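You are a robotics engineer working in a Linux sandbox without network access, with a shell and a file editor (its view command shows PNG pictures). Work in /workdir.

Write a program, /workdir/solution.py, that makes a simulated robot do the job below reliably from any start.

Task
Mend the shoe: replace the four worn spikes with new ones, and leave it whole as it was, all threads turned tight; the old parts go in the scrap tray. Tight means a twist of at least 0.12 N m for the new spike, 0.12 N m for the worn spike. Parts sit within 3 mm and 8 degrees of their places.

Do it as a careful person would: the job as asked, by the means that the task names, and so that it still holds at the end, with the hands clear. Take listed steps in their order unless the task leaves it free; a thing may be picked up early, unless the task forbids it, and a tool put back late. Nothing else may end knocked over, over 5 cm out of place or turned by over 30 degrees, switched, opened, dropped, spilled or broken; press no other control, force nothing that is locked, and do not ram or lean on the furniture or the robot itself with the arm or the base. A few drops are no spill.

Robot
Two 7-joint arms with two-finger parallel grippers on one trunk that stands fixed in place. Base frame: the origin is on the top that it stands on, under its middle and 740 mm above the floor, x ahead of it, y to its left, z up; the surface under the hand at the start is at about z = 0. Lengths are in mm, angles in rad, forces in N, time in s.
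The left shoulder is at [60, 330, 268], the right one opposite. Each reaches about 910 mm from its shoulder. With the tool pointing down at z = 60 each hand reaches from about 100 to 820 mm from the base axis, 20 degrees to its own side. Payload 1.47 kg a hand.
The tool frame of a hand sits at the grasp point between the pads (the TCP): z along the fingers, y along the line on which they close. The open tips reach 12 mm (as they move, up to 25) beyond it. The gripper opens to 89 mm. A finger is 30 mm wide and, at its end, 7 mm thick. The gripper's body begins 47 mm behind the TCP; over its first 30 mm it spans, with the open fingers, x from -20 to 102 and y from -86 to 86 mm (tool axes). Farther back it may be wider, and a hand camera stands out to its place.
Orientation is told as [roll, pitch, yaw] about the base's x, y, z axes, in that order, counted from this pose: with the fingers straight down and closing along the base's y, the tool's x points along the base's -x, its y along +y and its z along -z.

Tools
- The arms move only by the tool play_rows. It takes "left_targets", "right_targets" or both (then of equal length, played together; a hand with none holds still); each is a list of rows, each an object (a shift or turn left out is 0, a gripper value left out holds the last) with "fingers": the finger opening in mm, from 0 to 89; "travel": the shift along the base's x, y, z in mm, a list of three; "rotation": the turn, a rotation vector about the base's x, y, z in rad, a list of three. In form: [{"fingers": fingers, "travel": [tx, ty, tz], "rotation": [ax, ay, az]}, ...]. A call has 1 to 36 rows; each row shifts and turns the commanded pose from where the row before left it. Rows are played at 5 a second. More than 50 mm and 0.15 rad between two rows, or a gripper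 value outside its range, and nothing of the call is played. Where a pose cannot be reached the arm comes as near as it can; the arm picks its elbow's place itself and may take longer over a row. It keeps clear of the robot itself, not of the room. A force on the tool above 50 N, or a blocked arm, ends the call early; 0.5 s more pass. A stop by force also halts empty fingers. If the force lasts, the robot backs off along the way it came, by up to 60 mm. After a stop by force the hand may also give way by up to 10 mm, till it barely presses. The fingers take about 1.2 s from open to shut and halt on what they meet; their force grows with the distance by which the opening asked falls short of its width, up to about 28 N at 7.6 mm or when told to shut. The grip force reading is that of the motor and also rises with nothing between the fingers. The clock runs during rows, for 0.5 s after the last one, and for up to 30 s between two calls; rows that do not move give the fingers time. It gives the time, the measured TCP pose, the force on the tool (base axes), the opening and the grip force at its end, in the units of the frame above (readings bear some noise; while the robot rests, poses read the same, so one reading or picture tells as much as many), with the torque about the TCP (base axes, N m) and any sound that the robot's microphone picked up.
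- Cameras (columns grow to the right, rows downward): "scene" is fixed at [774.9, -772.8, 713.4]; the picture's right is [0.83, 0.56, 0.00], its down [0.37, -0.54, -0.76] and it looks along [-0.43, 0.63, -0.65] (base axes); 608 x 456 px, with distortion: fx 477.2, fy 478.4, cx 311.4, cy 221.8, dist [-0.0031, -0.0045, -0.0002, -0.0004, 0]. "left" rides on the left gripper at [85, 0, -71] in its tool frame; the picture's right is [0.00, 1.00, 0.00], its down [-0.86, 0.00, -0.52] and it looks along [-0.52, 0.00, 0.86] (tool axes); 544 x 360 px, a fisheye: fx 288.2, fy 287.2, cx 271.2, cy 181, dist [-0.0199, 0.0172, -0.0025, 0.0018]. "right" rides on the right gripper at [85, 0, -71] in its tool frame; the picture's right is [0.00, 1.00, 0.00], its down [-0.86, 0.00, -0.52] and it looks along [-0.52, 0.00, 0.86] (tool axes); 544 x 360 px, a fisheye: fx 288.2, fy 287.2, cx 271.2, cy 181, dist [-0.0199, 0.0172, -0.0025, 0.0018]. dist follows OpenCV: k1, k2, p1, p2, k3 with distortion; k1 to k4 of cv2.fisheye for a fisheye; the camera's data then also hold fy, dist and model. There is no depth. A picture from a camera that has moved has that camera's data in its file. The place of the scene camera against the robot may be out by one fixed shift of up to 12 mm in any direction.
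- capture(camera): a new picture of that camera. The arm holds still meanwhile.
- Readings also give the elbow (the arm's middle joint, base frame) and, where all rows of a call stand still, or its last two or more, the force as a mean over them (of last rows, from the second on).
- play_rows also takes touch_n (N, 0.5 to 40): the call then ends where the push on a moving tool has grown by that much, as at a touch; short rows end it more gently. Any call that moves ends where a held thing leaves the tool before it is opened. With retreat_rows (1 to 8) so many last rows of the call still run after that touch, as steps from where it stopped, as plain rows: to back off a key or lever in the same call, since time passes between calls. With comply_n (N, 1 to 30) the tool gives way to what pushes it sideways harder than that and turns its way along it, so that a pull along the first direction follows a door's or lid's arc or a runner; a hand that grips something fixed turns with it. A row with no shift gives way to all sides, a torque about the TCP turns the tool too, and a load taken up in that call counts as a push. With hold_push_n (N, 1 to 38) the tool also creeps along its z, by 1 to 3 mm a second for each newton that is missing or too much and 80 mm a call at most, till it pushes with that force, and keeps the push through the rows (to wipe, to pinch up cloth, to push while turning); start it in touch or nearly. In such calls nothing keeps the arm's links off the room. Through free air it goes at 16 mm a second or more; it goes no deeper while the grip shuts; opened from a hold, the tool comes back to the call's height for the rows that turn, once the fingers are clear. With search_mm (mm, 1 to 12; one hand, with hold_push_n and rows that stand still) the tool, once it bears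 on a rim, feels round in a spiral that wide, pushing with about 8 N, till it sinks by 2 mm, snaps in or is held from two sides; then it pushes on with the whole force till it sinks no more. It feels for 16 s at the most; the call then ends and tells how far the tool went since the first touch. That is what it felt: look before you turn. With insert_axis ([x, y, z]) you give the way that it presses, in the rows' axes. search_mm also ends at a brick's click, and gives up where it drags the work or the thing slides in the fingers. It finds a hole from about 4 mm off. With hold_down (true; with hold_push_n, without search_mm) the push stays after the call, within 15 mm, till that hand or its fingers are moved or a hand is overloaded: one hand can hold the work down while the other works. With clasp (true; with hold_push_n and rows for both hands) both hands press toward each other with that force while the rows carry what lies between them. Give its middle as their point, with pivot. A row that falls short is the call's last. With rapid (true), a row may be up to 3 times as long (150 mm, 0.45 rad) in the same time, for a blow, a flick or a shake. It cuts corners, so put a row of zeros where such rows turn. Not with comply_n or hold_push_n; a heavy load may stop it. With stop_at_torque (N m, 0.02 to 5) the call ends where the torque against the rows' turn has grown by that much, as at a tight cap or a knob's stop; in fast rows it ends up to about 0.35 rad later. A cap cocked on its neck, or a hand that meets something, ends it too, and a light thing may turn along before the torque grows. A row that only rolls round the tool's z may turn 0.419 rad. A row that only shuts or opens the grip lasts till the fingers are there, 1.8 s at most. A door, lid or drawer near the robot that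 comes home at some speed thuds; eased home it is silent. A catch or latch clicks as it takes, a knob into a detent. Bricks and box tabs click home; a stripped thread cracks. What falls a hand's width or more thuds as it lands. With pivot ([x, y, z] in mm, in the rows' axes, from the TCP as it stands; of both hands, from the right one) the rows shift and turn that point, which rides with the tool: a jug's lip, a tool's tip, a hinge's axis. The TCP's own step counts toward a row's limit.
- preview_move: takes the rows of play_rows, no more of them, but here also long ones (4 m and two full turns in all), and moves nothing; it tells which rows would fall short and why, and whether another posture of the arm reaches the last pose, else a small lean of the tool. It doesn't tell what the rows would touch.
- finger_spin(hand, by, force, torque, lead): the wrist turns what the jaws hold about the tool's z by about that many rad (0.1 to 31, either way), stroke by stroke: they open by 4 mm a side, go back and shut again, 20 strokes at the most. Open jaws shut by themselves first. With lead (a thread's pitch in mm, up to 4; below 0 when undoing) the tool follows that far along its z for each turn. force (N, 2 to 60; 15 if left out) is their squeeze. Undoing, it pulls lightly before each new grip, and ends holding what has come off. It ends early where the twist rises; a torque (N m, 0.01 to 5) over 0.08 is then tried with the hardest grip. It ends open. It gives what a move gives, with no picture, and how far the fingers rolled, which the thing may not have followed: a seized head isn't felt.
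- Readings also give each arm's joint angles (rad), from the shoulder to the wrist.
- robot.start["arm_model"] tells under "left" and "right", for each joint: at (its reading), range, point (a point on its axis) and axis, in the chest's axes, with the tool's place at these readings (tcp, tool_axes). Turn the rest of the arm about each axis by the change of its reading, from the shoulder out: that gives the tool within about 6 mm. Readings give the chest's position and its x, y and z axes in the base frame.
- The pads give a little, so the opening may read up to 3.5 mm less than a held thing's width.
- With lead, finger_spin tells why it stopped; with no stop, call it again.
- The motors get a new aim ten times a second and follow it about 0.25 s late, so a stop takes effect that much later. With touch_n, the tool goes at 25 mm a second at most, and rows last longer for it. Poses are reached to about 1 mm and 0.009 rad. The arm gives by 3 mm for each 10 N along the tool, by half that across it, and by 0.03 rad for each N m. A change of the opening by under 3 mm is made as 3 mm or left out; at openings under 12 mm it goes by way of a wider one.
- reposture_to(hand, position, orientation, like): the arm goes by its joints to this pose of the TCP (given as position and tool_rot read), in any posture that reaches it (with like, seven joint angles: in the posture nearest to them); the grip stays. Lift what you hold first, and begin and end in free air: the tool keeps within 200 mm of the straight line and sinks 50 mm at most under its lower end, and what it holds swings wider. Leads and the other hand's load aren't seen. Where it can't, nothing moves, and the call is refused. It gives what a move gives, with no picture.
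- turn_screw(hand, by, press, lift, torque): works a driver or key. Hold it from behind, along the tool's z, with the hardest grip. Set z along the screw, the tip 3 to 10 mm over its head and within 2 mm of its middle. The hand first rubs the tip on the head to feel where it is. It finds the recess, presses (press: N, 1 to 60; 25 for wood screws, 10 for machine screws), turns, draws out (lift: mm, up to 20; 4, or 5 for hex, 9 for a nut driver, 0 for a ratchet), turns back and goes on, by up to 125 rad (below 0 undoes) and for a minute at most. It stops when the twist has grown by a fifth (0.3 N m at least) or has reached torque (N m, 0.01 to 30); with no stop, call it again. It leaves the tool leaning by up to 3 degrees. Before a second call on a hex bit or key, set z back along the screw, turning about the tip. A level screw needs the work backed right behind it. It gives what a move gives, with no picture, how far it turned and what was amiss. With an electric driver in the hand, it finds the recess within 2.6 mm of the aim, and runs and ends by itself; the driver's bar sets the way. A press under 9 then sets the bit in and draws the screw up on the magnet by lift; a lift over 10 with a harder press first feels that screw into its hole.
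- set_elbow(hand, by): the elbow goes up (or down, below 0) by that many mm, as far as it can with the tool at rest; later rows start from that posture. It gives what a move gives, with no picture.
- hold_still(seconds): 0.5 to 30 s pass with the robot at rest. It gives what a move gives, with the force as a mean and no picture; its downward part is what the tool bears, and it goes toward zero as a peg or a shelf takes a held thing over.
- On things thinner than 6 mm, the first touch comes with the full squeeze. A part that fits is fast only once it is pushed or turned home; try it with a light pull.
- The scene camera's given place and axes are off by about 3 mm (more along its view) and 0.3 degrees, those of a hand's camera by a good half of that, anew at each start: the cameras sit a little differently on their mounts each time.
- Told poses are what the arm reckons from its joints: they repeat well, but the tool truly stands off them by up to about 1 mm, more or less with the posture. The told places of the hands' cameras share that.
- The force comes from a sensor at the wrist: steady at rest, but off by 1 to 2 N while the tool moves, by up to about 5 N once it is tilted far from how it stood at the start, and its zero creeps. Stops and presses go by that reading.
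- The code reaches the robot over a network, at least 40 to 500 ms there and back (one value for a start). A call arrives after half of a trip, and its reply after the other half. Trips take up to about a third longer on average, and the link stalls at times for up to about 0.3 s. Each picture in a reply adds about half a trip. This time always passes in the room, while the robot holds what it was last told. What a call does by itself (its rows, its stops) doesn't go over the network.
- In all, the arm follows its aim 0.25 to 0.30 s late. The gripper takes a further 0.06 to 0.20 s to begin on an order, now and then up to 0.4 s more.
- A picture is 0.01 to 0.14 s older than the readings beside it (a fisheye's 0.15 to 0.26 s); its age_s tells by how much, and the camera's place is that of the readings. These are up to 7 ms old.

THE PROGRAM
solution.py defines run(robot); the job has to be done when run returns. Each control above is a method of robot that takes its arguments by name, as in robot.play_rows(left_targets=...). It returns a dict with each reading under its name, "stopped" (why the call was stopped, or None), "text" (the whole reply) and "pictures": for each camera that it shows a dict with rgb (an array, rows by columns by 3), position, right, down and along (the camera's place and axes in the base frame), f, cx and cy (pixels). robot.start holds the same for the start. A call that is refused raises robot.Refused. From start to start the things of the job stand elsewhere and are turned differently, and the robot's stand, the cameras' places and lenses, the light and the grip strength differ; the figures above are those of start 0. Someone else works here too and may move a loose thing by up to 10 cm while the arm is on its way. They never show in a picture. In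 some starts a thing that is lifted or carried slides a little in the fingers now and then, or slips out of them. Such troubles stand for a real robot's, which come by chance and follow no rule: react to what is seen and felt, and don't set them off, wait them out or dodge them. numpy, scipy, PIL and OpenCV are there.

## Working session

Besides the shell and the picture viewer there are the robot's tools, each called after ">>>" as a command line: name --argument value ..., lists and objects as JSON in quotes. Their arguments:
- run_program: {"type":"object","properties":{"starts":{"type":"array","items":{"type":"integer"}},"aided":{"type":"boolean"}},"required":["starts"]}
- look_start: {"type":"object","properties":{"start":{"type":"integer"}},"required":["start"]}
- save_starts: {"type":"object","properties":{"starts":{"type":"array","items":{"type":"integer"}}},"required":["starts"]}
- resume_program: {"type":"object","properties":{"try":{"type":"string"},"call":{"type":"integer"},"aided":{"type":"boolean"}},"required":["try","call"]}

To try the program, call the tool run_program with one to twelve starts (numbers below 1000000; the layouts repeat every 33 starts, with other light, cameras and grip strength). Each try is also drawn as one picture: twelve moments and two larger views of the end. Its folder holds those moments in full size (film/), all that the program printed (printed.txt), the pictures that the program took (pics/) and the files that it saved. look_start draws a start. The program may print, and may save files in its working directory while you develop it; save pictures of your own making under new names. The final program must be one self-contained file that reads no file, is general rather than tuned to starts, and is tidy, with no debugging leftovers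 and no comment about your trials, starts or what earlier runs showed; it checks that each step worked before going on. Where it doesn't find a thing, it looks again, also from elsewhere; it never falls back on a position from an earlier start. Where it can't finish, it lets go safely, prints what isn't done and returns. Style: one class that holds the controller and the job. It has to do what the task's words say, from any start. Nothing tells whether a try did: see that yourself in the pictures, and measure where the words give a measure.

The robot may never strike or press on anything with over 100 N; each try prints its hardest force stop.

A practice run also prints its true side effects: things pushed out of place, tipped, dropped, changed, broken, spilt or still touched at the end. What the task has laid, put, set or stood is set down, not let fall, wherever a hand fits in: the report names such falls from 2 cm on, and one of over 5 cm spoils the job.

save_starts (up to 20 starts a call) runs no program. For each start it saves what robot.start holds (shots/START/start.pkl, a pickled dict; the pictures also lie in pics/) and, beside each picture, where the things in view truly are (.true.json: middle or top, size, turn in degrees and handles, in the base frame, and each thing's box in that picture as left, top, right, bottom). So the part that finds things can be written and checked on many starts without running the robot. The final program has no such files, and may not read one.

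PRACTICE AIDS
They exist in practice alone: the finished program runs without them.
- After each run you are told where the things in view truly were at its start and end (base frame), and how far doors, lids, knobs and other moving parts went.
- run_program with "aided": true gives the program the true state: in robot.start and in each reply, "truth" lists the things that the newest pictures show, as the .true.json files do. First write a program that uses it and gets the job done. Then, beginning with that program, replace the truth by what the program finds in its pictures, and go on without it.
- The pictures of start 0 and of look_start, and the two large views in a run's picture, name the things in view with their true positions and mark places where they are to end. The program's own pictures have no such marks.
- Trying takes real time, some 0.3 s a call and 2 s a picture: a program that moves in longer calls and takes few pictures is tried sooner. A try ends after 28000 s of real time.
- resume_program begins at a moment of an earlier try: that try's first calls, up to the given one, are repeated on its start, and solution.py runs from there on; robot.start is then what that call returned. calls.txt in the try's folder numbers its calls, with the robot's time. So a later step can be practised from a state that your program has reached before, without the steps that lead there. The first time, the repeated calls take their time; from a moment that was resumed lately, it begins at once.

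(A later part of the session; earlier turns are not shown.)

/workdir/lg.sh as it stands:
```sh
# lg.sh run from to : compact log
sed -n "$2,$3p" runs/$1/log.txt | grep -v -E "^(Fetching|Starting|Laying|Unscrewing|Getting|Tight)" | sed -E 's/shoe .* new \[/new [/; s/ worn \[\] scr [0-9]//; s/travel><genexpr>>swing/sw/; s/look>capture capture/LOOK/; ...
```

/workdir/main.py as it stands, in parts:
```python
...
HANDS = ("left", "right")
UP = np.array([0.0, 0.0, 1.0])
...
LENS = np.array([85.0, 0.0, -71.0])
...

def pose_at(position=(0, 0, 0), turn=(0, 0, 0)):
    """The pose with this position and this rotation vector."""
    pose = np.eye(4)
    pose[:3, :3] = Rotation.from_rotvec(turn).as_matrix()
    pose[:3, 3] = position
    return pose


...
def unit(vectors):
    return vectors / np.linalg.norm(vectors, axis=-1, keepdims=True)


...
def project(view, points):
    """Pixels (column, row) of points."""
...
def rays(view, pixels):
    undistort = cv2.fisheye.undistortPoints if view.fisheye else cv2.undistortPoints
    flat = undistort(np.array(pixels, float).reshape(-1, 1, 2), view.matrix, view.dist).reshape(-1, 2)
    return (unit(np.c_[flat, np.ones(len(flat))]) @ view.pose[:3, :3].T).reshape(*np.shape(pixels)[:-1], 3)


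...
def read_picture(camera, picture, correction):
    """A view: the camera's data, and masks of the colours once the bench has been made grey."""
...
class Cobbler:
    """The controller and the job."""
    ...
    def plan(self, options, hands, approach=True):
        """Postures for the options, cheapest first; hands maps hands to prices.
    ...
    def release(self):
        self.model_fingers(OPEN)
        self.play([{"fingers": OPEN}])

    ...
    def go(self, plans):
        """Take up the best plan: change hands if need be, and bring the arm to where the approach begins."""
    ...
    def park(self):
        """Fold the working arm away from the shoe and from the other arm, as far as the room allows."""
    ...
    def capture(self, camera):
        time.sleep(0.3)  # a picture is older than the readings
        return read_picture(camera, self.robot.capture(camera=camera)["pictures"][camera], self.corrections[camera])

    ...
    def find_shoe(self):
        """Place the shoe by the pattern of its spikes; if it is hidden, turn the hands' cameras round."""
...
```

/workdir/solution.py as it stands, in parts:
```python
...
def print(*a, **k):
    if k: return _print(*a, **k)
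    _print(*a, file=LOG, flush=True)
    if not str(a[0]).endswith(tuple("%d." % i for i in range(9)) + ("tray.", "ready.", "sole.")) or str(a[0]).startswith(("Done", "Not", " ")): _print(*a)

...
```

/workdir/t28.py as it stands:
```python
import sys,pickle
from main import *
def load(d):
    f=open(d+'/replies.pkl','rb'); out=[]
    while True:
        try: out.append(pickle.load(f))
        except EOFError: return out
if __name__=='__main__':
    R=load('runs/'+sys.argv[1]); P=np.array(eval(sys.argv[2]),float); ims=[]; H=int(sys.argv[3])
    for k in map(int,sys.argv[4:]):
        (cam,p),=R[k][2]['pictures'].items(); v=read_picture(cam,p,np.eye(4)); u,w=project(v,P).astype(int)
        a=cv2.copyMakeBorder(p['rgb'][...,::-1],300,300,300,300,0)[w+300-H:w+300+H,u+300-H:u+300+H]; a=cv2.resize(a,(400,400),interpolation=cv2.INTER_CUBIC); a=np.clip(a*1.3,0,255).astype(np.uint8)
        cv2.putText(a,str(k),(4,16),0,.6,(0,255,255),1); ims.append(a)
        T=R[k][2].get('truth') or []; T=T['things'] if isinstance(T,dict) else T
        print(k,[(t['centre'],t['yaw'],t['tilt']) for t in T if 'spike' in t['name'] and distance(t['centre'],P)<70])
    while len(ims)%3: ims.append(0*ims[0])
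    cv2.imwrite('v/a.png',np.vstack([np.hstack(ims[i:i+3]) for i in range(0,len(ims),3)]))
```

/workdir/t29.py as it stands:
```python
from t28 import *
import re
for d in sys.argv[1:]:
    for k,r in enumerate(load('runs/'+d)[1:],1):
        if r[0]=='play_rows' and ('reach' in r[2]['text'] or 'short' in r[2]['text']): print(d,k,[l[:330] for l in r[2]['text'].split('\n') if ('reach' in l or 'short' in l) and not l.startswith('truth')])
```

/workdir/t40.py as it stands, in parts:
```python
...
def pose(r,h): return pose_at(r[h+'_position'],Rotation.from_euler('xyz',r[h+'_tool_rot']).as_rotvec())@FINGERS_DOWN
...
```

View /workdir/v/a.png

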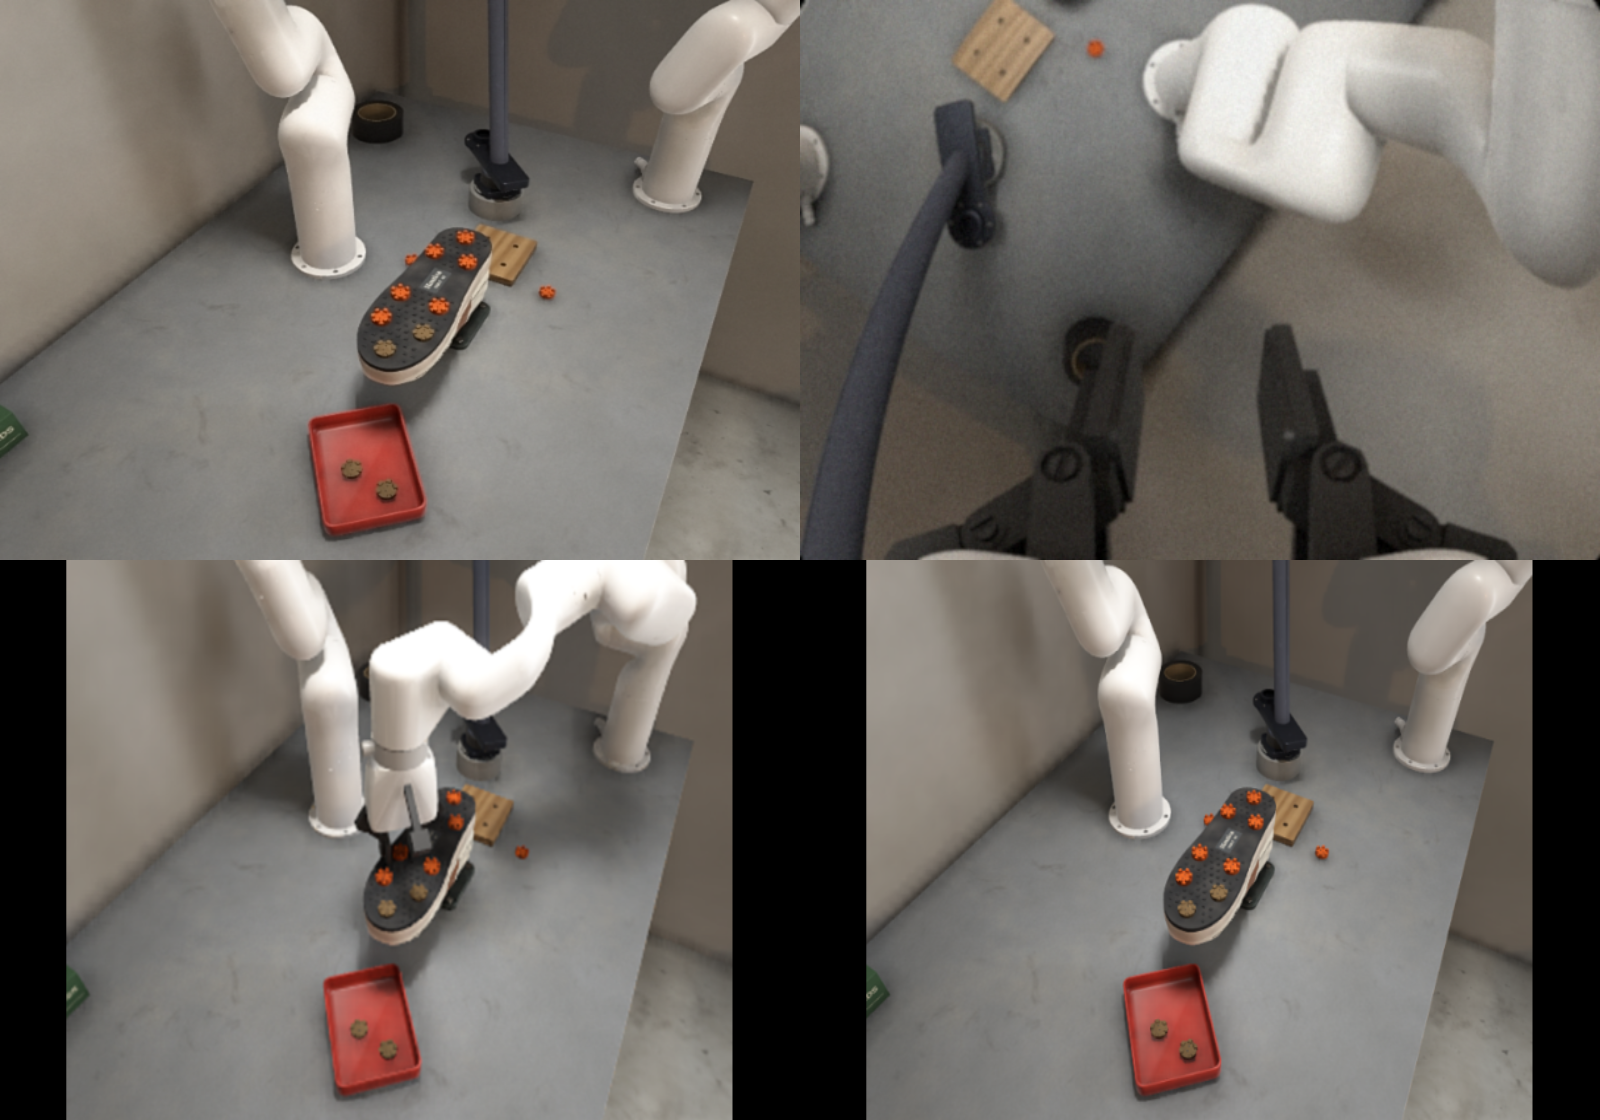

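```bash
cd /workdir && cp main.py solution.py && cat >> solution.py <<'E'

def run(robot):
    c = Cobbler(robot); c.find_shoe()
    for c.hand in HANDS:
        c.release(); c.park()
    target = np.array([-130., 0, 850])
    for hand, eye in (("left", (420, 60, 600)), ("left", (150, 450, 620)), ("right", (250, -350, 600))):
        opts = []
        for s in np.arange(12) * np.pi / 6:
            for d in c.random.normal(0, 40, (6, 3)):
                e = np.array(eye) + d; z = unit(target - e); x = unit(np.cross(z, UP)); T = np.eye(4); T[:3, :3] = np.c_[x, np.cross(z, x), z]
                T = T @ pose_at(turn=s * UP) @ pose_at(turn=(0, 0.5, 0)); T[:3, 3] = e - T[:3, :3] @ LENS
                opts.append(Record(pose=T, price=0))
        try:
            c.go(c.plan(opts, {hand: 0}, approach=False)); c.capture(hand)
        except RuntimeError as e: print(e)
E
for s in 37 39 41 43; do n=$(grep -n "didn't close" runs/018_start$s/log.txt | head -1 | cut -d: -f1); echo "#### $s"; sh lg.sh 018_start$s $((n-12)) $((n+10)) 200; done
```

```text
#### 37
143 sw r   t 302.1 p [442.7, -240.1, 133.7] F [-0.7, -0.3, 0.3] w 36.1 q [0.243, -0.117, -0.012, 2.466, 0, 0.789, -0.291] 
144 look_at>LOOK right
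   new [[454, -234, 7], [544, -475, 7], [349, -459, 7]]
   locate 1 [ 454.34 -233.24    7.  ] tilt 0 misfit 0.042 floor 0.0 truth [455, -233, 7] tilt 0 err [-0.66 -0.24  0.  ]
145 sw r   t 305.2 p [454.2, -233, 89.6] F [-0.8, -0.5, 0] w 36.1 q [0.218, 0.023, 0.023, 2.459, -0.002, 0.661, 0.504] 
146 fetch>move r 1x{'travel': [0.14, -0.24, -0.1]} {'touch_n': 10.0} t 306.2 p [453.9, -233.1, 89.8] F [-0.8, -0.3, 0] w 36.1  
147 fetch>LOOK right
   new [[454, -233, 7], [347, -461, 7], [544, -475, 7]]
   locate 2 [ 454.71 -233.53    7.  ] tilt 0 misfit 0.042 floor 0.0 truth [455, -233, 7] tilt 0 err [-0.29 -0.53  0.  ]
148 fetch>pick_up>move r 5x{'travel': [0.16, -0.09, -8.06]} {'touch_n': 10.0} t 309.4 p [455, -233.5, 49] F [-0.5, -0.7, 0] w 36.1  
149 fetch>pick_up>feel_toward r 14x{'travel': [-0.02, -0, -1.39]} {'touch_n': 5} t 313.0 p [455, -233.3, 29.6] F [-0.8, -0.2, 0.2] w 36.1  
150 fetch>pick_up>shut r 1x{'fingers': 0}  t 314.6 p [454.9, -233.4, 29.6] F [-0.7, -0.5, 0.4] w 0.0  
  That failed: the fingers didn't close on a spike's rim.
151 back_off>release r 1x{'fingers': 36.0}  t 316.1 p [454.9, -233.4, 29.5] F [-0.5, -0.9, 0.5] w 36.1  
152 back_off>withdraw r 7x{'travel': [-0.01, 0.02, 8.57]} {'touch_n': 10.0} t 319.3 p [455.2, -233.6, 90] F [-0.9, -0.4, 0] w 36.1  
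153 back_off>LOOK scene
   new [[347, -459, 7], [442, -179, 7], [542, -475, 7], [455, -234, 7]]
154 back_off>LOOK right
   new [[443, -177, 7], [347, -461, 7], [542, -475, 7]]
== FAILED
== fetching a new spike for socket 5
155 sw r   t 322.9 p [429.3, -177.5, 133.2] F [-0.8, -0.5, 0.3] w 36.1 q [0.295, -0.093, 0.096, 2.44, 0.016, 0.796, 0.379] 
#### 39
314 sw r   t 669.3 p [152.9, 55.6, 121.7] F [1, 0.9, 0.5] w 36.0 q [0.466, 0.019, 0.717, 2.353, 0.38, 0.944, -2.21] 
315 look_at>LOOK right
   new [[101, 53, 7]]
   locate 1 [100.91  53.42   7.  ] tilt 0 misfit 0.038 floor 0.0 truth [100, 54, 7] tilt 0 err [ 0.91 -0.58  0.  ]
316 sw r   t 675.3 p [100.5, 53.6, 149.8] F [1.2, 0.4, 0.3] w 36.0 q [0.377, -0.347, 1.059, 2.452, 0.391, 0.904, 1.157] 
317 fetch>move r 7x{'travel': [0.06, -0.03, -8.61]} {'touch_n': 10.0} t 678.6 p [101.5, 53, 88.9] F [0.8, 0.6, 0.2] w 36.0  
318 fetch>LOOK right
   new [[99, 54, 7]]
   locate 2 [100.14  53.53   7.  ] tilt 0 misfit 0.037 floor 0.0 truth [100, 54, 7] tilt 0 err [ 0.14 -0.47  0.  ]
319 fetch>pick_up>move r 4x{'travel': [-0.34, 0.13, -9.85]} {'touch_n': 10.0} t 681.9 p [100.1, 53.5, 50.2] F [1.1, 0.8, 0.7] w 36.0  
320 fetch>pick_up>feel_toward r 14x{'travel': [0, 0, -1.48]} {'touch_n': 5} t 685.5 p [99.8, 53.6, 29.4] F [0.9, 0.7, 0.6] w 36.0  
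321 fetch>pick_up>shut r 1x{'fingers': 0}  t 687.2 p [99.8, 53.7, 29.4] F [0.9, 0.5, 0.6] w 0.0  
  That failed: the fingers didn't close on a spike's rim.
322 back_off>release r 1x{'fingers': 36.0}  t 688.8 p [99.9, 53.7, 29.3] F [0.9, 0.7, 0.7] w 36.0  
323 back_off>withdraw r 5x{'travel': [-0.02, 0, 8]} {'touch_n': 10.0} t 691.3 p [100.3, 53.7, 69.1] F [0.9, 0.7, 0.5] w 36.0  
324 back_off>LOOK scene
   new [[180, 82, 7]]
325 back_off>LOOK right
   new [[182, 83, 7]]
== FAILED
== fetching a new spike for socket 8
326 sw r   t 695.2 p [169.5, 76.1, 133.9] F [0.8, 0.9, 0.2] w 36.0 q [0.134, -0.079, 1.168, 2.368, 0.103, 0.803, 0.709] 
#### 41
155 sw r   t 326.2 p [365.2, -54.9, 131.6] F [-0.3, 0.2, 0.1] w 35.6 q [-0.463, 0.588, 1.388, 2.082, -0.609, 1.344, 0.197] 
156 look_at>LOOK right
   new [[571, -138, 7], [351, -76, 7], [378, -368, 7]]
   locate 1 [351.84 -74.58   7.  ] tilt 0 misfit 0.045 floor 0.0 truth [351, -76, 7] tilt 0 err [0.84 1.42 0.  ]
157 sw r   t 329.0 p [352.1, -74.5, 129.5] F [0, -0.1, 0.3] w 35.6 q [-0.956, 0.749, 1.766, 2.421, -0.853, 1.089, -0.204] 
158 fetch>move r 5x{'travel': [-0.05, -0.02, -8]} {'touch_n': 10.0} t 331.4 p [351.1, -74.7, 89.5] F [-0.4, -0.3, 0.1] w 35.6  
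159 fetch>LOOK right
   new [[351, -76, 7], [573, -139, 7], [378, -368, 7]]
   locate 2 [351.62 -74.74   7.  ] tilt 0 misfit 0.076 floor 0.0 truth [351, -76, 7] tilt 0 err [0.62 1.26 0.  ]
160 fetch>pick_up>move r 5x{'travel': [0.1, -0.01, -8]} {'touch_n': 10.0} t 335.3 p [351.7, -74.3, 49.6] F [-0.3, -0.3, 0.3] w 35.6  
161 fetch>pick_up>feel_toward r 14x{'travel': [-0.01, -0.03, -1.44]} {'touch_n': 5} t 338.8 p [351.5, -74.4, 29.5] F [-0.7, 0, -0.2] w 35.6  
162 fetch>pick_up>shut r 1x{'fingers': 0}  t 340.4 p [352.3, -74.5, 29.7] F [-0.4, -0.1, 0.3] w 0.0  
  That failed: the fingers didn't close on a spike's rim.
163 back_off>release r 1x{'fingers': 36.0}  t 342.0 p [352.3, -74.5, 29.7] F [-0.4, -0.2, 0.4] w 36.1  
164 back_off>withdraw r 10x{'travel': [-0, -0.02, 10]} {'touch_n': 10.0} t 346.9 p [351.6, -74.4, 130] F [-0.3, -0.2, 0.2] w 36.1  
165 back_off>LOOK scene
   new [[346, -12, 7], [570, -137, 7], [379, -366, 7]]
166 back_off>LOOK right
   new [[346, -11, 7], [572, -139, 7], [379, -366, 7]]
== FAILED
== fetching a new spike for socket 5
167 sw r   t 350.8 p [358.3, -18.2, 133.7] F [-0.3, -0.2, -0.1] w 36.1 q [-0.663, 0.88, 1.658, 2.251, -0.962, 1.213, -1.112] 
#### 43
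321 sw l   t 644.7 p [-214.3, 390, 504.6] F [0.5, 0.4, 0.1] w 35.9 q [1.901, -0.7, 0.974, 1.445, 0.04, 2.199, 2.431] 
322 sw r   t 646.9 p [-308.2, -822.9, 205.5] F [-0.7, -0.9, 1.4] w 35.9 q [-1.892, 0.565, -0.318, 1.374, -0.087, 1.253, 2.374] 
323 sw r   t 648.2 p [88.6, -926.2, 137.1] F [1.3, -1, 1.4] w 35.9 q [-1.463, 0.564, 0.005, 1.524, -0.206, 1.133, 2.354] 
324 sw r   t 649.6 p [460.1, -746.7, 97.1] F [0.1, -0.4, 0.5] w 35.9 q [-1.035, 0.572, 0.321, 1.658, -0.321, 1.028, 2.335] 
325 sw r   t 650.9 p [624.9, -362, 90.5] F [-0.6, 0.2, 1.2] w 35.9 q [-0.623, 0.579, 0.66, 1.796, -0.447, 0.92, 2.33] 
326 fetch>move r 1x{'travel': [1.23, -2.34, -1], 'rotation': [0.01, -0, 0]} {'touch_n': 10.0} t 652.6 p [627.2, -366.9, 87.7] F [-0.8, -0.4, 1.2] w 35.9  
327 fetch>LOOK right
   new [[625, -363, 7]]
   locate 2 [ 625.36 -363.97    7.  ] tilt 0 misfit 0.069 floor 0.0 truth [626, -365, 7] tilt 0 err [-0.64  1.03  0.  ]
328 fetch>pick_up>move r 4x{'travel': [-0.46, 0.73, -9.55]} {'touch_n': 10.0} t 656.1 p [625.6, -363.4, 50.2] F [-0.4, -0.6, 1.2] w 35.9  
329 fetch>pick_up>feel_toward r 14x{'travel': [-0.02, -0.04, -1.48]} {'touch_n': 5} t 659.6 p [625.6, -363.6, 29.3] F [-0.8, -0.6, 1.1] w 35.9  
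330 fetch>pick_up>shut r 1x{'fingers': 0}  t 661.0 p [625.6, -363.7, 29.4] F [-0.9, -0.7, 1.1] w 0.0  
  That failed: the fingers didn't close on a spike's rim.
331 back_off>release r 1x{'fingers': 36.0}  t 662.5 p [625.6, -363.6, 29.3] F [-0.8, -0.6, 1.2] w 35.9  
332 back_off>withdraw r 7x{'travel': [0, 0, 8.57]} {'touch_n': 10.0} t 665.6 p [625.5, -363.7, 89.6] F [-0.7, -0.7, 0.8] w 35.9  
333 back_off>LOOK scene
   new [[702, -305, 7], [625, -364, 7]]
334 back_off>LOOK right
   new [[702, -305, 7]]
== FAILED
== fetching a new spike for socket 8
335 sw r   t 668.5 p [702.9, -291.7, 133.4] F [-0.2, -0.8, 0.8] w 35.9 q [-0.393, 0.806, 0.689, 1.314, -0.513, 1.204, 1.897] 
```

>>> run_program --starts '[0]' --aided true

```text
start 0: the program ran to its end; ended at 45 s after 33 calls; force stops 0; side effects: none; picture: runs/019_start0/film.png
truly, at the start (base frame, mm): new spike middle [659.0, -372.0, 7.0], turned 9.0 degrees; new spike middle [342.0, -323.0, 7.0], turned -84.0 degrees; new spike middle [344.0, -179.0, 141.0], turned -45.0 degrees; new spike middle [342.0, -255.0, 141.0], turned -45.0 degrees; new spike middle [435.0, -494.0, 7.0], turned -92.0 degrees; new spike middle [416.0, -322.0, 141.0], turned -45.0 degrees; new spike middle [452.0, -286.0, 141.0], turned -45.0 degrees; new spike middle [462.0, -214.0, 7.0], turned -110.0 degrees; worn spike middle [290.0, -168.0, 140.0], turned -45.0 degrees; worn spike middle [303.0, -221.0, 140.0], turned -45.0 degrees; worn spike middle [382.0, -215.0, 140.0], turned -45.0 degrees; worn spike middle [470.0, -339.0, 140.0], turned -45.0 degrees; scrap top [191.0, -64.0, 4.0], turned -45.0 degrees; spike block middle [562.0, -435.0, 8.0], turned -45.0 degrees; scrap tray middle [191.0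, -64.0, 15.0], turned -45.0 degrees
truly, at the end (base frame, mm): new spike middle [659.0, -372.0, 7.0], turned 9.0 degrees; new spike middle [342.0, -323.0, 7.0], turned -84.0 degrees; new spike middle [344.0, -179.0, 141.0], turned -45.0 degrees; new spike middle [342.0, -255.0, 141.0], turned -45.0 degrees; new spike middle [435.0, -494.0, 7.0], turned -92.0 degrees; new spike middle [416.0, -322.0, 141.0], turned -45.0 degrees; new spike middle [452.0, -286.0, 141.0], turned -45.0 degrees; new spike middle [462.0, -214.0, 7.0], turned -110.0 degrees; worn spike middle [290.0, -168.0, 140.0], turned -45.0 degrees; worn spike middle [303.0, -221.0, 140.0], turned -45.0 degrees; worn spike middle [382.0, -215.0, 140.0], turned -45.0 degrees; worn spike middle [470.0, -339.0, 140.0], turned -45.0 degrees; scrap top [191.0, -64.0, 4.0], turned -45.0 degrees
there is no free way for the arm
there is no free way for the arm
```

```bash
cd /workdir && ls runs/019_start0/pics; cat > t41.py <<'E'
import json,glob,sys
from main import *
ims=[]
for f in sorted(glob.glob(sys.argv[1]+'/pics/*.png'))[3:]:
    p=json.load(open(f[:-3]+'json')); p['rgb']=cv2.imread(f)[...,::-1].copy(); v=read_picture('left',p,np.eye(4)); print(f,p['position'])
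    im=cv2.resize(cv2.imread(f),None,fx=2,fy=2,interpolation=cv2.INTER_CUBIC)
    for z in range(600,1201,100):
        u=(2*project(v,(-0.225*(z-95),0,z))).astype(int); cv2.circle(im,tuple(u.tolist()),3,(0,255,0),-1); cv2.putText(im,str(z),(int(u[0])+6,int(u[1])),0,.5,(0,255,0),1)
    ims.append(im)
cv2.imwrite('v/a.png',np.vstack(ims))
E
python t41.py runs/019_start0
```

```text
000_left.json
000_left.png
000_right.json
000_right.png
000_scene.json
000_scene.png
040_right.json
040_right.png
runs/019_start0/pics/040_right.png [261.3, -346.8, 589.6]
```

View /workdir/v/a.png

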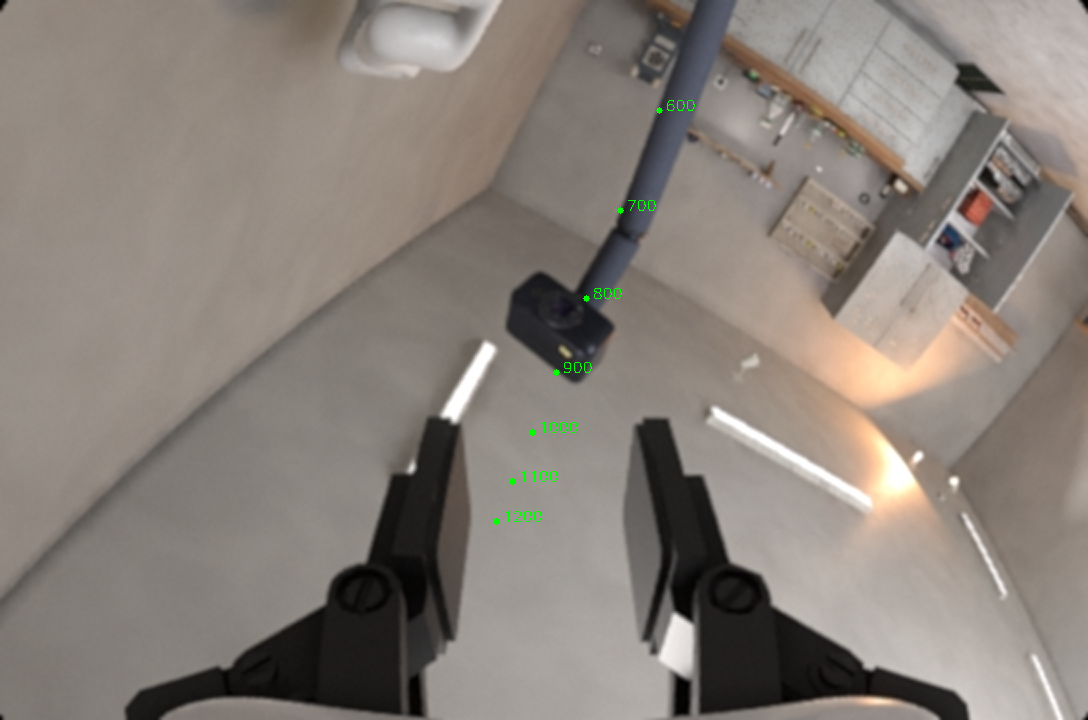

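```bash
cd /workdir && python - <<'E'
import json
from main import *
np.set_printoptions(precision=0,suppress=True)
f='runs/019_start0/pics/040_right.png'; p=json.load(open(f[:-3]+'json')); p['rgb']=cv2.imread(f)[...,::-1].copy(); v=read_picture('left',p,np.eye(4)); o=v.pose[:3,3]
def at(u,w,y=0):
    r=rays(v,np.array([[u/2,w/2]]))[0]; return o+r*(y-o[1])/r[1]
for u,w in((715,3),(690,80),(660,165),(632,228),(612,262),(594,292),(560,310)): print('tube',at(u,w))
for u,w in((540,273),(513,293),(507,328),(578,381),(613,335),(610,322)): print('head',at(u,w,-55),at(u,w,0),at(u,w,55))
E
sh lg.sh 018_start47 1 2000 220 | grep -n -B7 -A3 "That failed" | cut -c1-250; grep "out of reach" runs/018_start47/log.txt | sed -E 's/.*(\[.row|\[.the|\[.out)/\1/' | cut -c1-300; python t29.py 018_start47
```

```text
tube [-105.    0.  491.]
tube [-127.    0.  562.]
tube [-151.    0.  645.]
tube [-163.    0.  713.]
tube [-164.    0.  754.]
tube [-164.    0.  791.]
tube [-133.    0.  817.]
head [-29. -55. 749.] [-84.   0. 779.] [-138.   55.  809.]
head [-14. -55. 770.] [-66.   0. 804.] [-117.   55.  838.]
head [-26. -55. 803.] [-80.   0. 843.] [-134.   55.  884.]
head [-147.  -55.  863.] [-224.    0.  914.] [-301.   55.  965.]
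head [-155.  -55.  803.] [-233.    0.  843.] [-312.   55.  884.]
head [-139.  -55.  788.] [-215.    0.  826.] [-290.   55.  863.]
160-130 sw r   t 281.0 p [281.9, -499, 209.7] F [-0.3, -0.6, -0.3] w 36.4 q [-2.356, 1.159, 2.327, 2.644, -1.009, 1.775, -1.197] 
161-131 sw r   t 283.7 p [286, -369.9, 109.5] F [0, -0.4, -0.3] w 36.4 q [-2.178, 1.562, 2.002, 2.897, -1.148, 1.662, -2.663] 
162-132 fetch>move r 3x{'travel': [0.05, -0.22, -6.67]} {'touch_n': 10.0} t 285.6 p [286.8, -370.2, 89.2] F [0.1, 0, -0.2] w 36.4  
163-133 fetch>LOOK right
164-   new [[287, -370, 7], [511, -561, 7], [595, -452, 7]]
165-   locate 2 [ 286.13 -370.53    7.  ] tilt 0 misfit 0.047 floor 0.0 truth [286, -371, 7] tilt 0 err [0.13 0.47 0.  ]
166-134 fetch>pick_up>move r 4x{'travel': [-0.17, -0.08, -9.92]} {'touch_n': 10.0} t 288.1 p [285.9, -370.4, 76.9] F [0, -0.4, -0.1] w 36.4  ["right hand out of reach, approached as far as the arm can: row 2 (row 2: the arm 
167:  That failed: the arm fell short.
168-135 back_off>release r 1x{'fingers': 36.0}  t 289.2 p [286, -370.3, 77] F [0, -0.3, -0.2] w 36.4  
169-136 back_off>withdraw r 5x{'travel': [0.01, 0.04, 8]} {'touch_n': 10.0} t 292.5 p [286.9, -371.9, 117.1] F [0.1, -0.4, 0.1] w 36.4  
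170-137 back_off>LOOK scene
--
365-295 sw r   t 620.9 p [258.1, -432.3, 92.1] F [0.4, -0.3, -0.2] w 36.0 q [-2.318, 1.11, 1.881, 2.721, -0.908, 1.511, -2.562] 
366-296 sw r   t 622.6 p [286.2, -370.1, 109.8] F [0.3, -0.3, -0.4] w 36.0 q [-2.159, 1.587, 2.002, 2.894, -1.161, 1.689, -2.651] 
367-297 fetch>move r 3x{'travel': [0.01, -0.12, -6.77]} {'touch_n': 10.0} t 624.3 p [286.1, -370.5, 89.3] F [0, -0.5, -0.2] w 36.0  
368-298 fetch>LOOK right
369-   new [[286, -370, 7]]
370-   locate 2 [ 285.73 -370.74    7.  ] tilt 0 misfit 0.048 floor 0.0 truth [286, -371, 7] tilt 0 err [-0.27  0.26  0.  ]
371-299 fetch>pick_up>move r 4x{'travel': [-0.09, -0.06, -9.95]} {'touch_n': 10.0} t 626.8 p [286, -370.7, 75.6] F [0.1, -0.5, -0.2] w 36.0  ["right hand out of reach, approached as far as the arm can: row 2 (row 2: the arm 
372:  That failed: the arm fell short.
373-300 back_off>release r 1x{'fingers': 36.0}  t 627.9 p [286.1, -370.7, 75.8] F [0.1, -0.6, -0.2] w 36.0  
374-301 back_off>withdraw r 5x{'travel': [-0.02, -0.03, 8]} {'touch_n': 10.0} t 630.4 p [285.8, -370.5, 115.3] F [0, -0.3, -0.6] w 36.0  
375-302 back_off>LOOK scene
134 fetch>pick_up>move r 4x{'travel': [-0.17, -0.08, -9.92]} {'touch_n': 10.0} t 288.1 p [285.9, -370.4, 76.9] r [-0.005, 0.005, 0.26] F [0.0, -0.4, -0.1] Tz 0.01 w 36.4  ["right hand out of reach, approached as far as the arm can: row 2 (row 2: the arm would meet the robot's body; short by 7.0 mm a
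299 fetch>pick_up>move r 4x{'travel': [-0.09, -0.06, -9.95]} {'touch_n': 10.0} t 626.8 p [286.0, -370.7, 75.6] r [0.003, -0.003, 0.262] F [0.1, -0.5, -0.2] Tz 0.0 w 36.0  ["right hand out of reach, approached as far as the arm can: row 2 (row 2: the arm would meet the robot's body; short by 6.0 mm a
018_start47 134 ["right hand out of reach, approached as far as the arm can: row 2 (row 2: the arm would meet the robot's body; short by 7.0 mm and 0.0 rad)"]
018_start47 299 ["right hand out of reach, approached as far as the arm can: row 2 (row 2: the arm would meet the robot's body; short by 6.0 mm and 0.0 rad)"]
```

```bash
cd /workdir && cat > t42.py <<'E'
from t28 import *
ims=[]
def draw(cam,p):
    v=read_picture(cam,p,np.eye(4)); im=np.clip((p['rgb'][...,::-1]/255.)**.6*255,0,255).astype(np.uint8); im=cv2.resize(im,None,fx=1.5,fy=1.5,interpolation=cv2.INTER_CUBIC)
    for z in range(110,720,30):
        for sl,col in((.225,(0,255,0)),(.268,(0,0,255))):
            u=(1.5*(project(v,(-sl*(z-95),0,z))+.5)).astype(int); cv2.circle(im,tuple(u.tolist()),2,col,-1)
    ims.append(im[:540,:816])
R=load('runs/018_start38'); draw('right',R[183][2]['pictures']['right']); draw('scene',R[182][2]['pictures']['scene'])
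for n in (13,20):
    s=pickle.load(open(f'shots/{n}/start.pkl','rb')); draw('scene',s['pictures']['scene'])
cv2.imwrite('v/a.png',np.vstack([np.hstack(ims[:2]),np.hstack(ims[2:])]))
E
python t42.py
```

```text
(no output)
```

View /workdir/v/a.png

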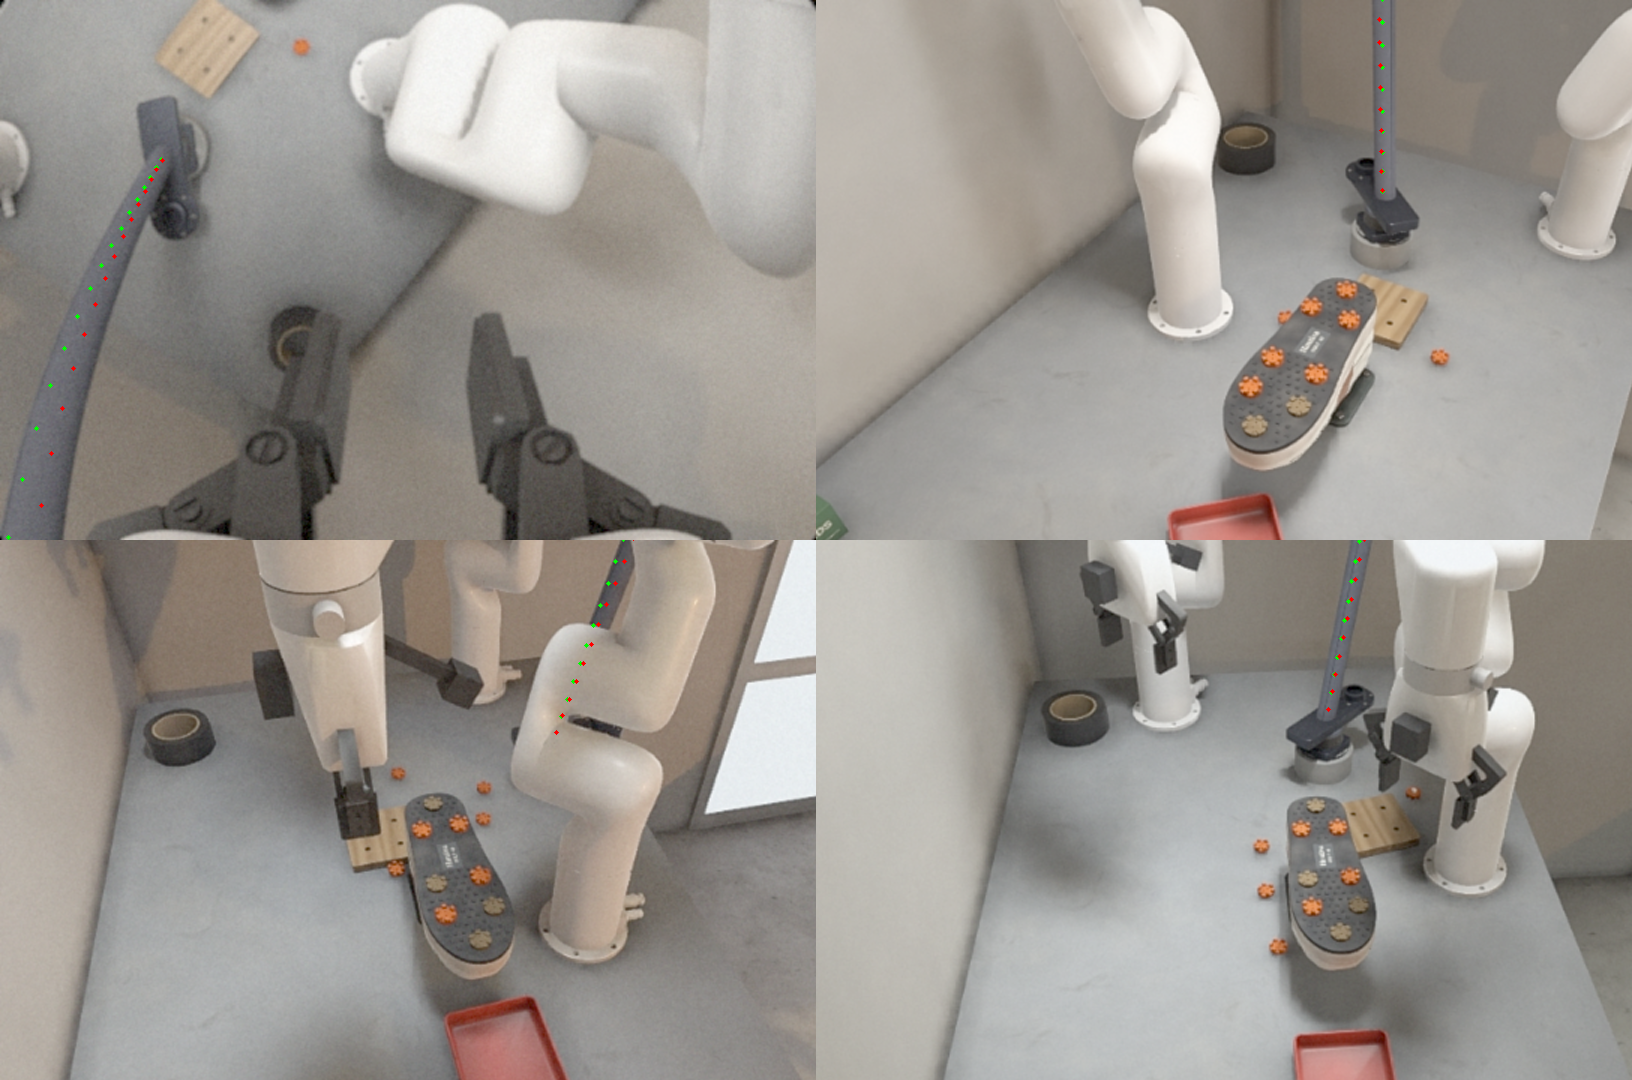

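```bash
cd /workdir && n=$(grep -n "stops so far" runs/018_start43/log.txt | head -1 | cut -d: -f1); sh lg.sh 018_start43 $((n-12)) $((n+8)) 330; echo; echo "### 48";  n=$(grep -n "in the way" runs/018_start48/log.txt | head -1 | cut -d: -f1); sh lg.sh 018_start48 $((n-10)) $((n+40)) 200; grep -n -B4 "isn't where" runs/018_start4[38]/log.txt | cut -c1-330
```

```text
   inside [ 0.95  0.   24.41] axis [ 0. -0. -1.] truth [705, -306, 66] tilt 0 err [ 0.2   3.01 -5.3 ]
== starting a new spike in socket 8
346 sw r   t 685.5 p [702.3, -292.3, 133.1] F [0.2, -0.4, 1.4] w 24.7 q [-0.41, 0.815, 0.717, 1.316, -0.538, 1.21, 1.909] 
347 sw r   t 687.4 p [452.3, -79.8, 178.7] F [-0.5, -1, 0.9] w 24.7 q [-0.801, 0.831, 1.522, 1.958, -0.52, 1.279, 1.176] 
348 sw r   t 689.2 p [218.9, -98.5, 225.6] F [-0.7, -0.7, 0.7] w 24.7 q [-1.176, 0.988, 2.377, 2.583, -0.625, 1.424, 0.534] 
349 insert>move r 5x{'travel': [0.04, 0.09, -8.24]} {'touch_n': 10.0} t 691.5 p [219.2, -97.6, 184.1] F [-0.7, -0.4, 1] w 24.7  
350 look_in_hand>LOOK right
   new []
   inside [ 0.95  0.   24.41] axis [ 0. -0. -1.] truth [221, -95, 166] tilt 0 err [-1.38 -1.78 -6.31]
351 insert>start_thread>move r 1x{'travel': [-0.53, -1.22, -5.69]} {'touch_n': 10.0} t 693.1 p [218.8, -98.8, 178.4] F [-0.5, -0.4, 1.2] w 24.7  
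352 insert>start_thread>feel_toward r 11x{'travel': [-0.01, -0, -1.45]} {'touch_n': 3.0} t 696.2 p [218.7, -98.4, 163.6] F [-0.2, -0.7, 1.6] w 24.7  ["stopped in row 11 (right hand): touch
353 insert>start_thread r 2x{} {'hold_push_n': 8, 'search_mm': 5} t 707.9 p [216.7, -100.1, 163.7] F [-0.5, -1, 1.3] w 24.7  ['the right tool went since the first touch: [-2, -1.7, 0.1]', 'stops so far: 1, the hardest at 50 N', 'stopped in row 2 (right hand): the force on the tool passed its limit at 50 N (the readings are from 
354 insert>start_thread r 1x{'travel': [0, 0, -1.5]}  t 708.8 p [216.8, -99.8, 163.6] F [-1, -0.7, 3.7] w 24.7  ['stops so far: 1, the hardest at 50 N']
355 insert>start_thread>twist r 15x{'rotation': [0, 0, -0.14], 'travel': [0, 0, -0.07]} {'pivot': [2.4384877679254657, 2.087929475440461, -0]} t 712.5 p [219.2, -92.7, 163.8] F [-1.6, 1, 6.3] w 24.7  ['stops so far: 1, the hardest at 50 N']
356 insert>start_thread r 1x{'travel': [0, 0, 1]}  t 713.4 p [219.2, -93.2, 163.8] F [-0.8, 1.5, 4.4] w 24.7  ['stops so far: 1, the hardest at 50 N']
357 insert>start_thread>lifts_off r 3x{'travel': [0, 0, 1.3]}  t 714.6 p [219.2, -94.3, 165.7] F [-0.5, -0.4, 0.7] w 24.7  ['stops so far: 1, the hardest at 50 N']
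358 insert>start_thread>lifts_off r 2x{'travel': [0, 0, -3.9]}  t 716.1 p [219.1, -94.4, 162.8] F [-0.6, -0.1, 4.2] w 35.9  ['stops so far: 1, the hardest at 50 N']
359 insert>tighten>move r 1x{'travel': [0, 0, 5]} {'touch_n': 10.0} t 717.0 p [219.1, -94.6, 166.9] F [-0.5, -0.7, 0.9] w 36.4  ['stops so far: 1, the hardest at 50 N']
360 tighten>roll_back>twist r 7x{'rotation': [0, 0, 0.29], 'travel': [0, 0, 0.14]}  t 719.1 p [219.1, -94.5, 166.9] F [-0.3, -0.6, 1] w 36.4  ['stops so far: 1, the hardest at 50 N']
361 tighten>straddle>move r 1x{'travel': [0.04, -3.51, 9.1]} {'touch_n': 10.0} t 720.1 p [219.3, -98.7, 176.7] F [-0.7, -0.8, 0.8] w 36.4  ['stops so far: 1, the hardest at 50 N']

### 48
134 unscrew>leave_socket>withdraw l 3x{'travel': [0.02, -0.02, 6.67]} {'touch_n': 10.0} t 266.4 p [309.5, -145.2, 203.4] F [-0.4, -0.2, 0.1] w 24.1  
== laying worn spike 2 in the tray
135 sw l   t 269.4 p [320.5, 31.3, 173.6] F [-0.5, 0, -0.1] w 24.1 q [0.819, -0.213, -0.093, 2.461, 0.353, 0.864, 1.178] 
136 sw l   t 271.2 p [172.4, 8.2, 111.7] F [-0.3, 0.1, 0] w 24.1 q [1.014, -0.194, 0.14, 2.602, 0.26, 0.817, 0.963] 
137 scrap>LOOK left
   new [[409, -186, 7], [502, -296, 7], [234, -223, 7]]
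138 scrap>put_down>move l 6x{'travel': [-1.79, 0.12, -9.83]} {'touch_n': 10.0} t 275.7 p [161.8, 9.4, 53.8] F [-0.3, 0.4, 2.7] w 24.1  
139 scrap>put_down>feel_toward l 27x{'travel': [-0.01, -0.02, -1.45]} {'touch_n': 3.0} t 276.8 p [161.8, 9.4, 54] F [0.1, -0.2, 1.3] w 24.1  ["STOP 2 touch
140 scrap>put_down>feel_toward l 27x{'travel': [-0.01, -0.02, -1.45]} {'touch_n': 3.0} t 277.9 p [161.9, 9.4, 54] F [0.4, -0.2, 1.2] w 24.1  ["STOP 3 touch
  That failed: something is in the way of the spike.
141 back_off>withdraw l 2x{'travel': [1.7, -0.05, 9.85]} {'touch_n': 10.0} t 279.4 p [164.9, 9.3, 73.4] F [-0.2, -0.1, 0] w 24.1  
142 back_off>LOOK scene
   new [[412, -188, 7], [502, -296, 7], [234, -223, 7]]
143 back_off>LOOK left
   new [[412, -188, 7], [502, -296, 7], [234, -223, 7]]
== FAILED
== laying worn spike 2 in the tray
144 sw l   t 282.2 p [153.3, 17.6, 112.3] F [-0.2, -0.2, 0.3] w 24.1 q [1.023, -0.304, 0.267, 2.707, 0.12, 0.735, 1.189] 
145 scrap>LOOK left
   new [[412, -188, 7], [502, -296, 7], [234, -223, 7]]
146 sw l   t 284.3 p [178.3, 12, 111.2] F [0, -0.4, -0.3] w 24.1 q [0.998, -0.19, 0.134, 2.601, 0.253, 0.824, 0.948] 
147 scrap>LOOK left
   new [[412, -188, 7], [502, -296, 7], [234, -223, 7]]
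148 scrap>put_down>move l 6x{'travel': [-1.77, 0.09, -9.75]} {'touch_n': 10.0} t 287.9 p [167.1, 13, 53.5] F [-0.6, -0.6, 1.3] w 24.1  
149 scrap>put_down>feel_toward l 26x{'travel': [0.02, -0.02, -1.49]} {'touch_n': 3.0} t 289.1 p [167.3, 13.2, 53.5] F [0.1, -0.3, 1.4] w 24.1  ["STOP 3 touch
150 scrap>put_down>feel_toward l 26x{'travel': [0.01, -0.02, -1.49]} {'touch_n': 3.0} t 290.3 p [167.3, 13.3, 53.5] F [0.1, -0.1, 1.3] w 24.1  ["STOP 3 touch
  That failed: something is in the way of the spike.
151 back_off>withdraw l 2x{'travel': [1.73, -0.02, 9.85]} {'touch_n': 10.0} t 291.7 p [171.2, 12.6, 73.4] F [-0.4, 0, -0.1] w 24.1  
152 back_off>LOOK scene
   new [[412, -188, 7], [502, -296, 7], [234, -223, 7]]
153 back_off>LOOK left
   new [[412, -188, 7], [502, -296, 7], [234, -223, 7]]
== FAILED
== laying worn spike 2 in the tray
154 sw l   t 295.1 p [82.9, -104.7, 264.2] F [-0.2, 0.3, -0.1] w 24.1 q [1.223, -0.445, 0.321, 2.505, 0.014, 0.637, 0.538] 
155 sw l   t 297.6 p [160.8, 17.7, 111.9] F [-0.2, -0.2, 0] w 24.1 q [1.129, -0.29, 0.134, 2.705, 0.056, 0.726, -0.88] 
156 scrap>LOOK left
   new [[412, -188, 7], [502, -296, 7], [234, -223, 7]] worn [[221, 18, 7]] scr 0
157 sw l   t 301.7 p [153.6, -2.7, 112.3] F [-0.3, -0.1, 0] w 24.1 q [1.201, -0.225, 0.098, 2.646, 0.035, 0.721, 1.269] 
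158 scrap>LOOK left
   new [[412, -188, 7], [502, -296, 7], [234, -223, 7]] worn [[221, 18, 7]] scr 1
159 sw l   t 304.2 p [148.1, 136.9, 108] F [-0.2, -0.5, -0.6] w 24.1 q [0.911, -0.248, 0.438, 2.662, -0.115, 1.237, 1.087] 
160 sw l   t 306.0 p [194.9, -9, 111.2] F [-0.2, 0, 0.1] w 24.1 q [1.044, -0.213, 0.098, 2.667, 0.291, 0.607, 1.955] 
161 scrap>LOOK left
   new [[413, -190, 7], [234, -226, 7], [502, -296, 7]] worn [[221, 18, 7]] scr 1
162 scrap>put_down>move l 6x{'travel': [-0.93, -1.47, -9.75]} {'touch_n': 10.0} t 309.6 p [189.5, -17.6, 53] F [-0.4, -0.2, 0] w 24.1  
163 scrap>put_down>feel_toward l 26x{'travel': [-0.01, -0.01, -1.47]} {'touch_n': 3.0} t 312.8 p [189.2, -18.1, 38.2] F [-0.5, -0.1, 0.4] w 24.1  ["STOP 12 touch
164 scrap>put_down>feel_toward l 16x{'travel': [0.01, 0.02, -1.47]} {'touch_n': 3.0} t 313.9 p [189.4, -18.2, 38.2] F [-0.2, 0, 0.3] w 24.1  ["STOP 3 touch
runs/018_start43/log.txt-391-Fetching a new spike for socket 8.
runs/018_start43/log.txt-392-308 travel><genexpr>>swing l   t 614.1 p [156.9, 19.8, 137.5] r [0.002, -0.002, -1.573] F [0.1, 0.1, 0.1] Tz 0.0 w 35.9 q [0.632, -0.449, 0.644, 2.672, 0.347, 0.864, 2.564] 
runs/018_start43/log.txt-393-309 look_at>look>capture capture left
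runs/018_start43/log.txt-394-   shoe [ 399.54 -268.09] -44.89 nnnnnnnw 61 tray (array([176.44, -30.35]), -38) block [ 492.85 -364.64] new [] worn [] scr 4
runs/018_start43/log.txt:395:  That failed: the spike isn't where it was seen.
--
runs/018_start48/log.txt-362-268 travel><genexpr>>swing l   t 522.6 p [439.3, -159.8, 80.0] r [-0.005, -0.611, -2.351] F [-0.5, -0.1, 0.1] Tz 0.02 w 35.6 q [0.169, 0.867, 0.74, 1.564, 0.089, 0.915, 1.45] 
runs/018_start48/log.txt-363-269 fetch>move l 1x{'travel': [0.46, 0.17, 0.23]} {'touch_n': 10.0} t 523.5 p [439.4, -159.7, 80.1] r [0.007, -0.609, -2.358] F [-0.5, -0.1, 0.2] Tz 0.01 w 35.6  
runs/018_start48/log.txt-364-270 fetch>look>capture capture left
runs/018_start48/log.txt-365-   shoe [ 398.29 -268.74] -45.07 nnnnnwnw 62 tray (array([187.65, -21.67]), 45) block [ 460.62 -356.27] new [[471.0, -239.0, 7.0]] worn [[221.0, 18.0, 7.0]] scr 3
runs/018_start48/log.txt:366:  That failed: the spike isn't where it was seen.
```

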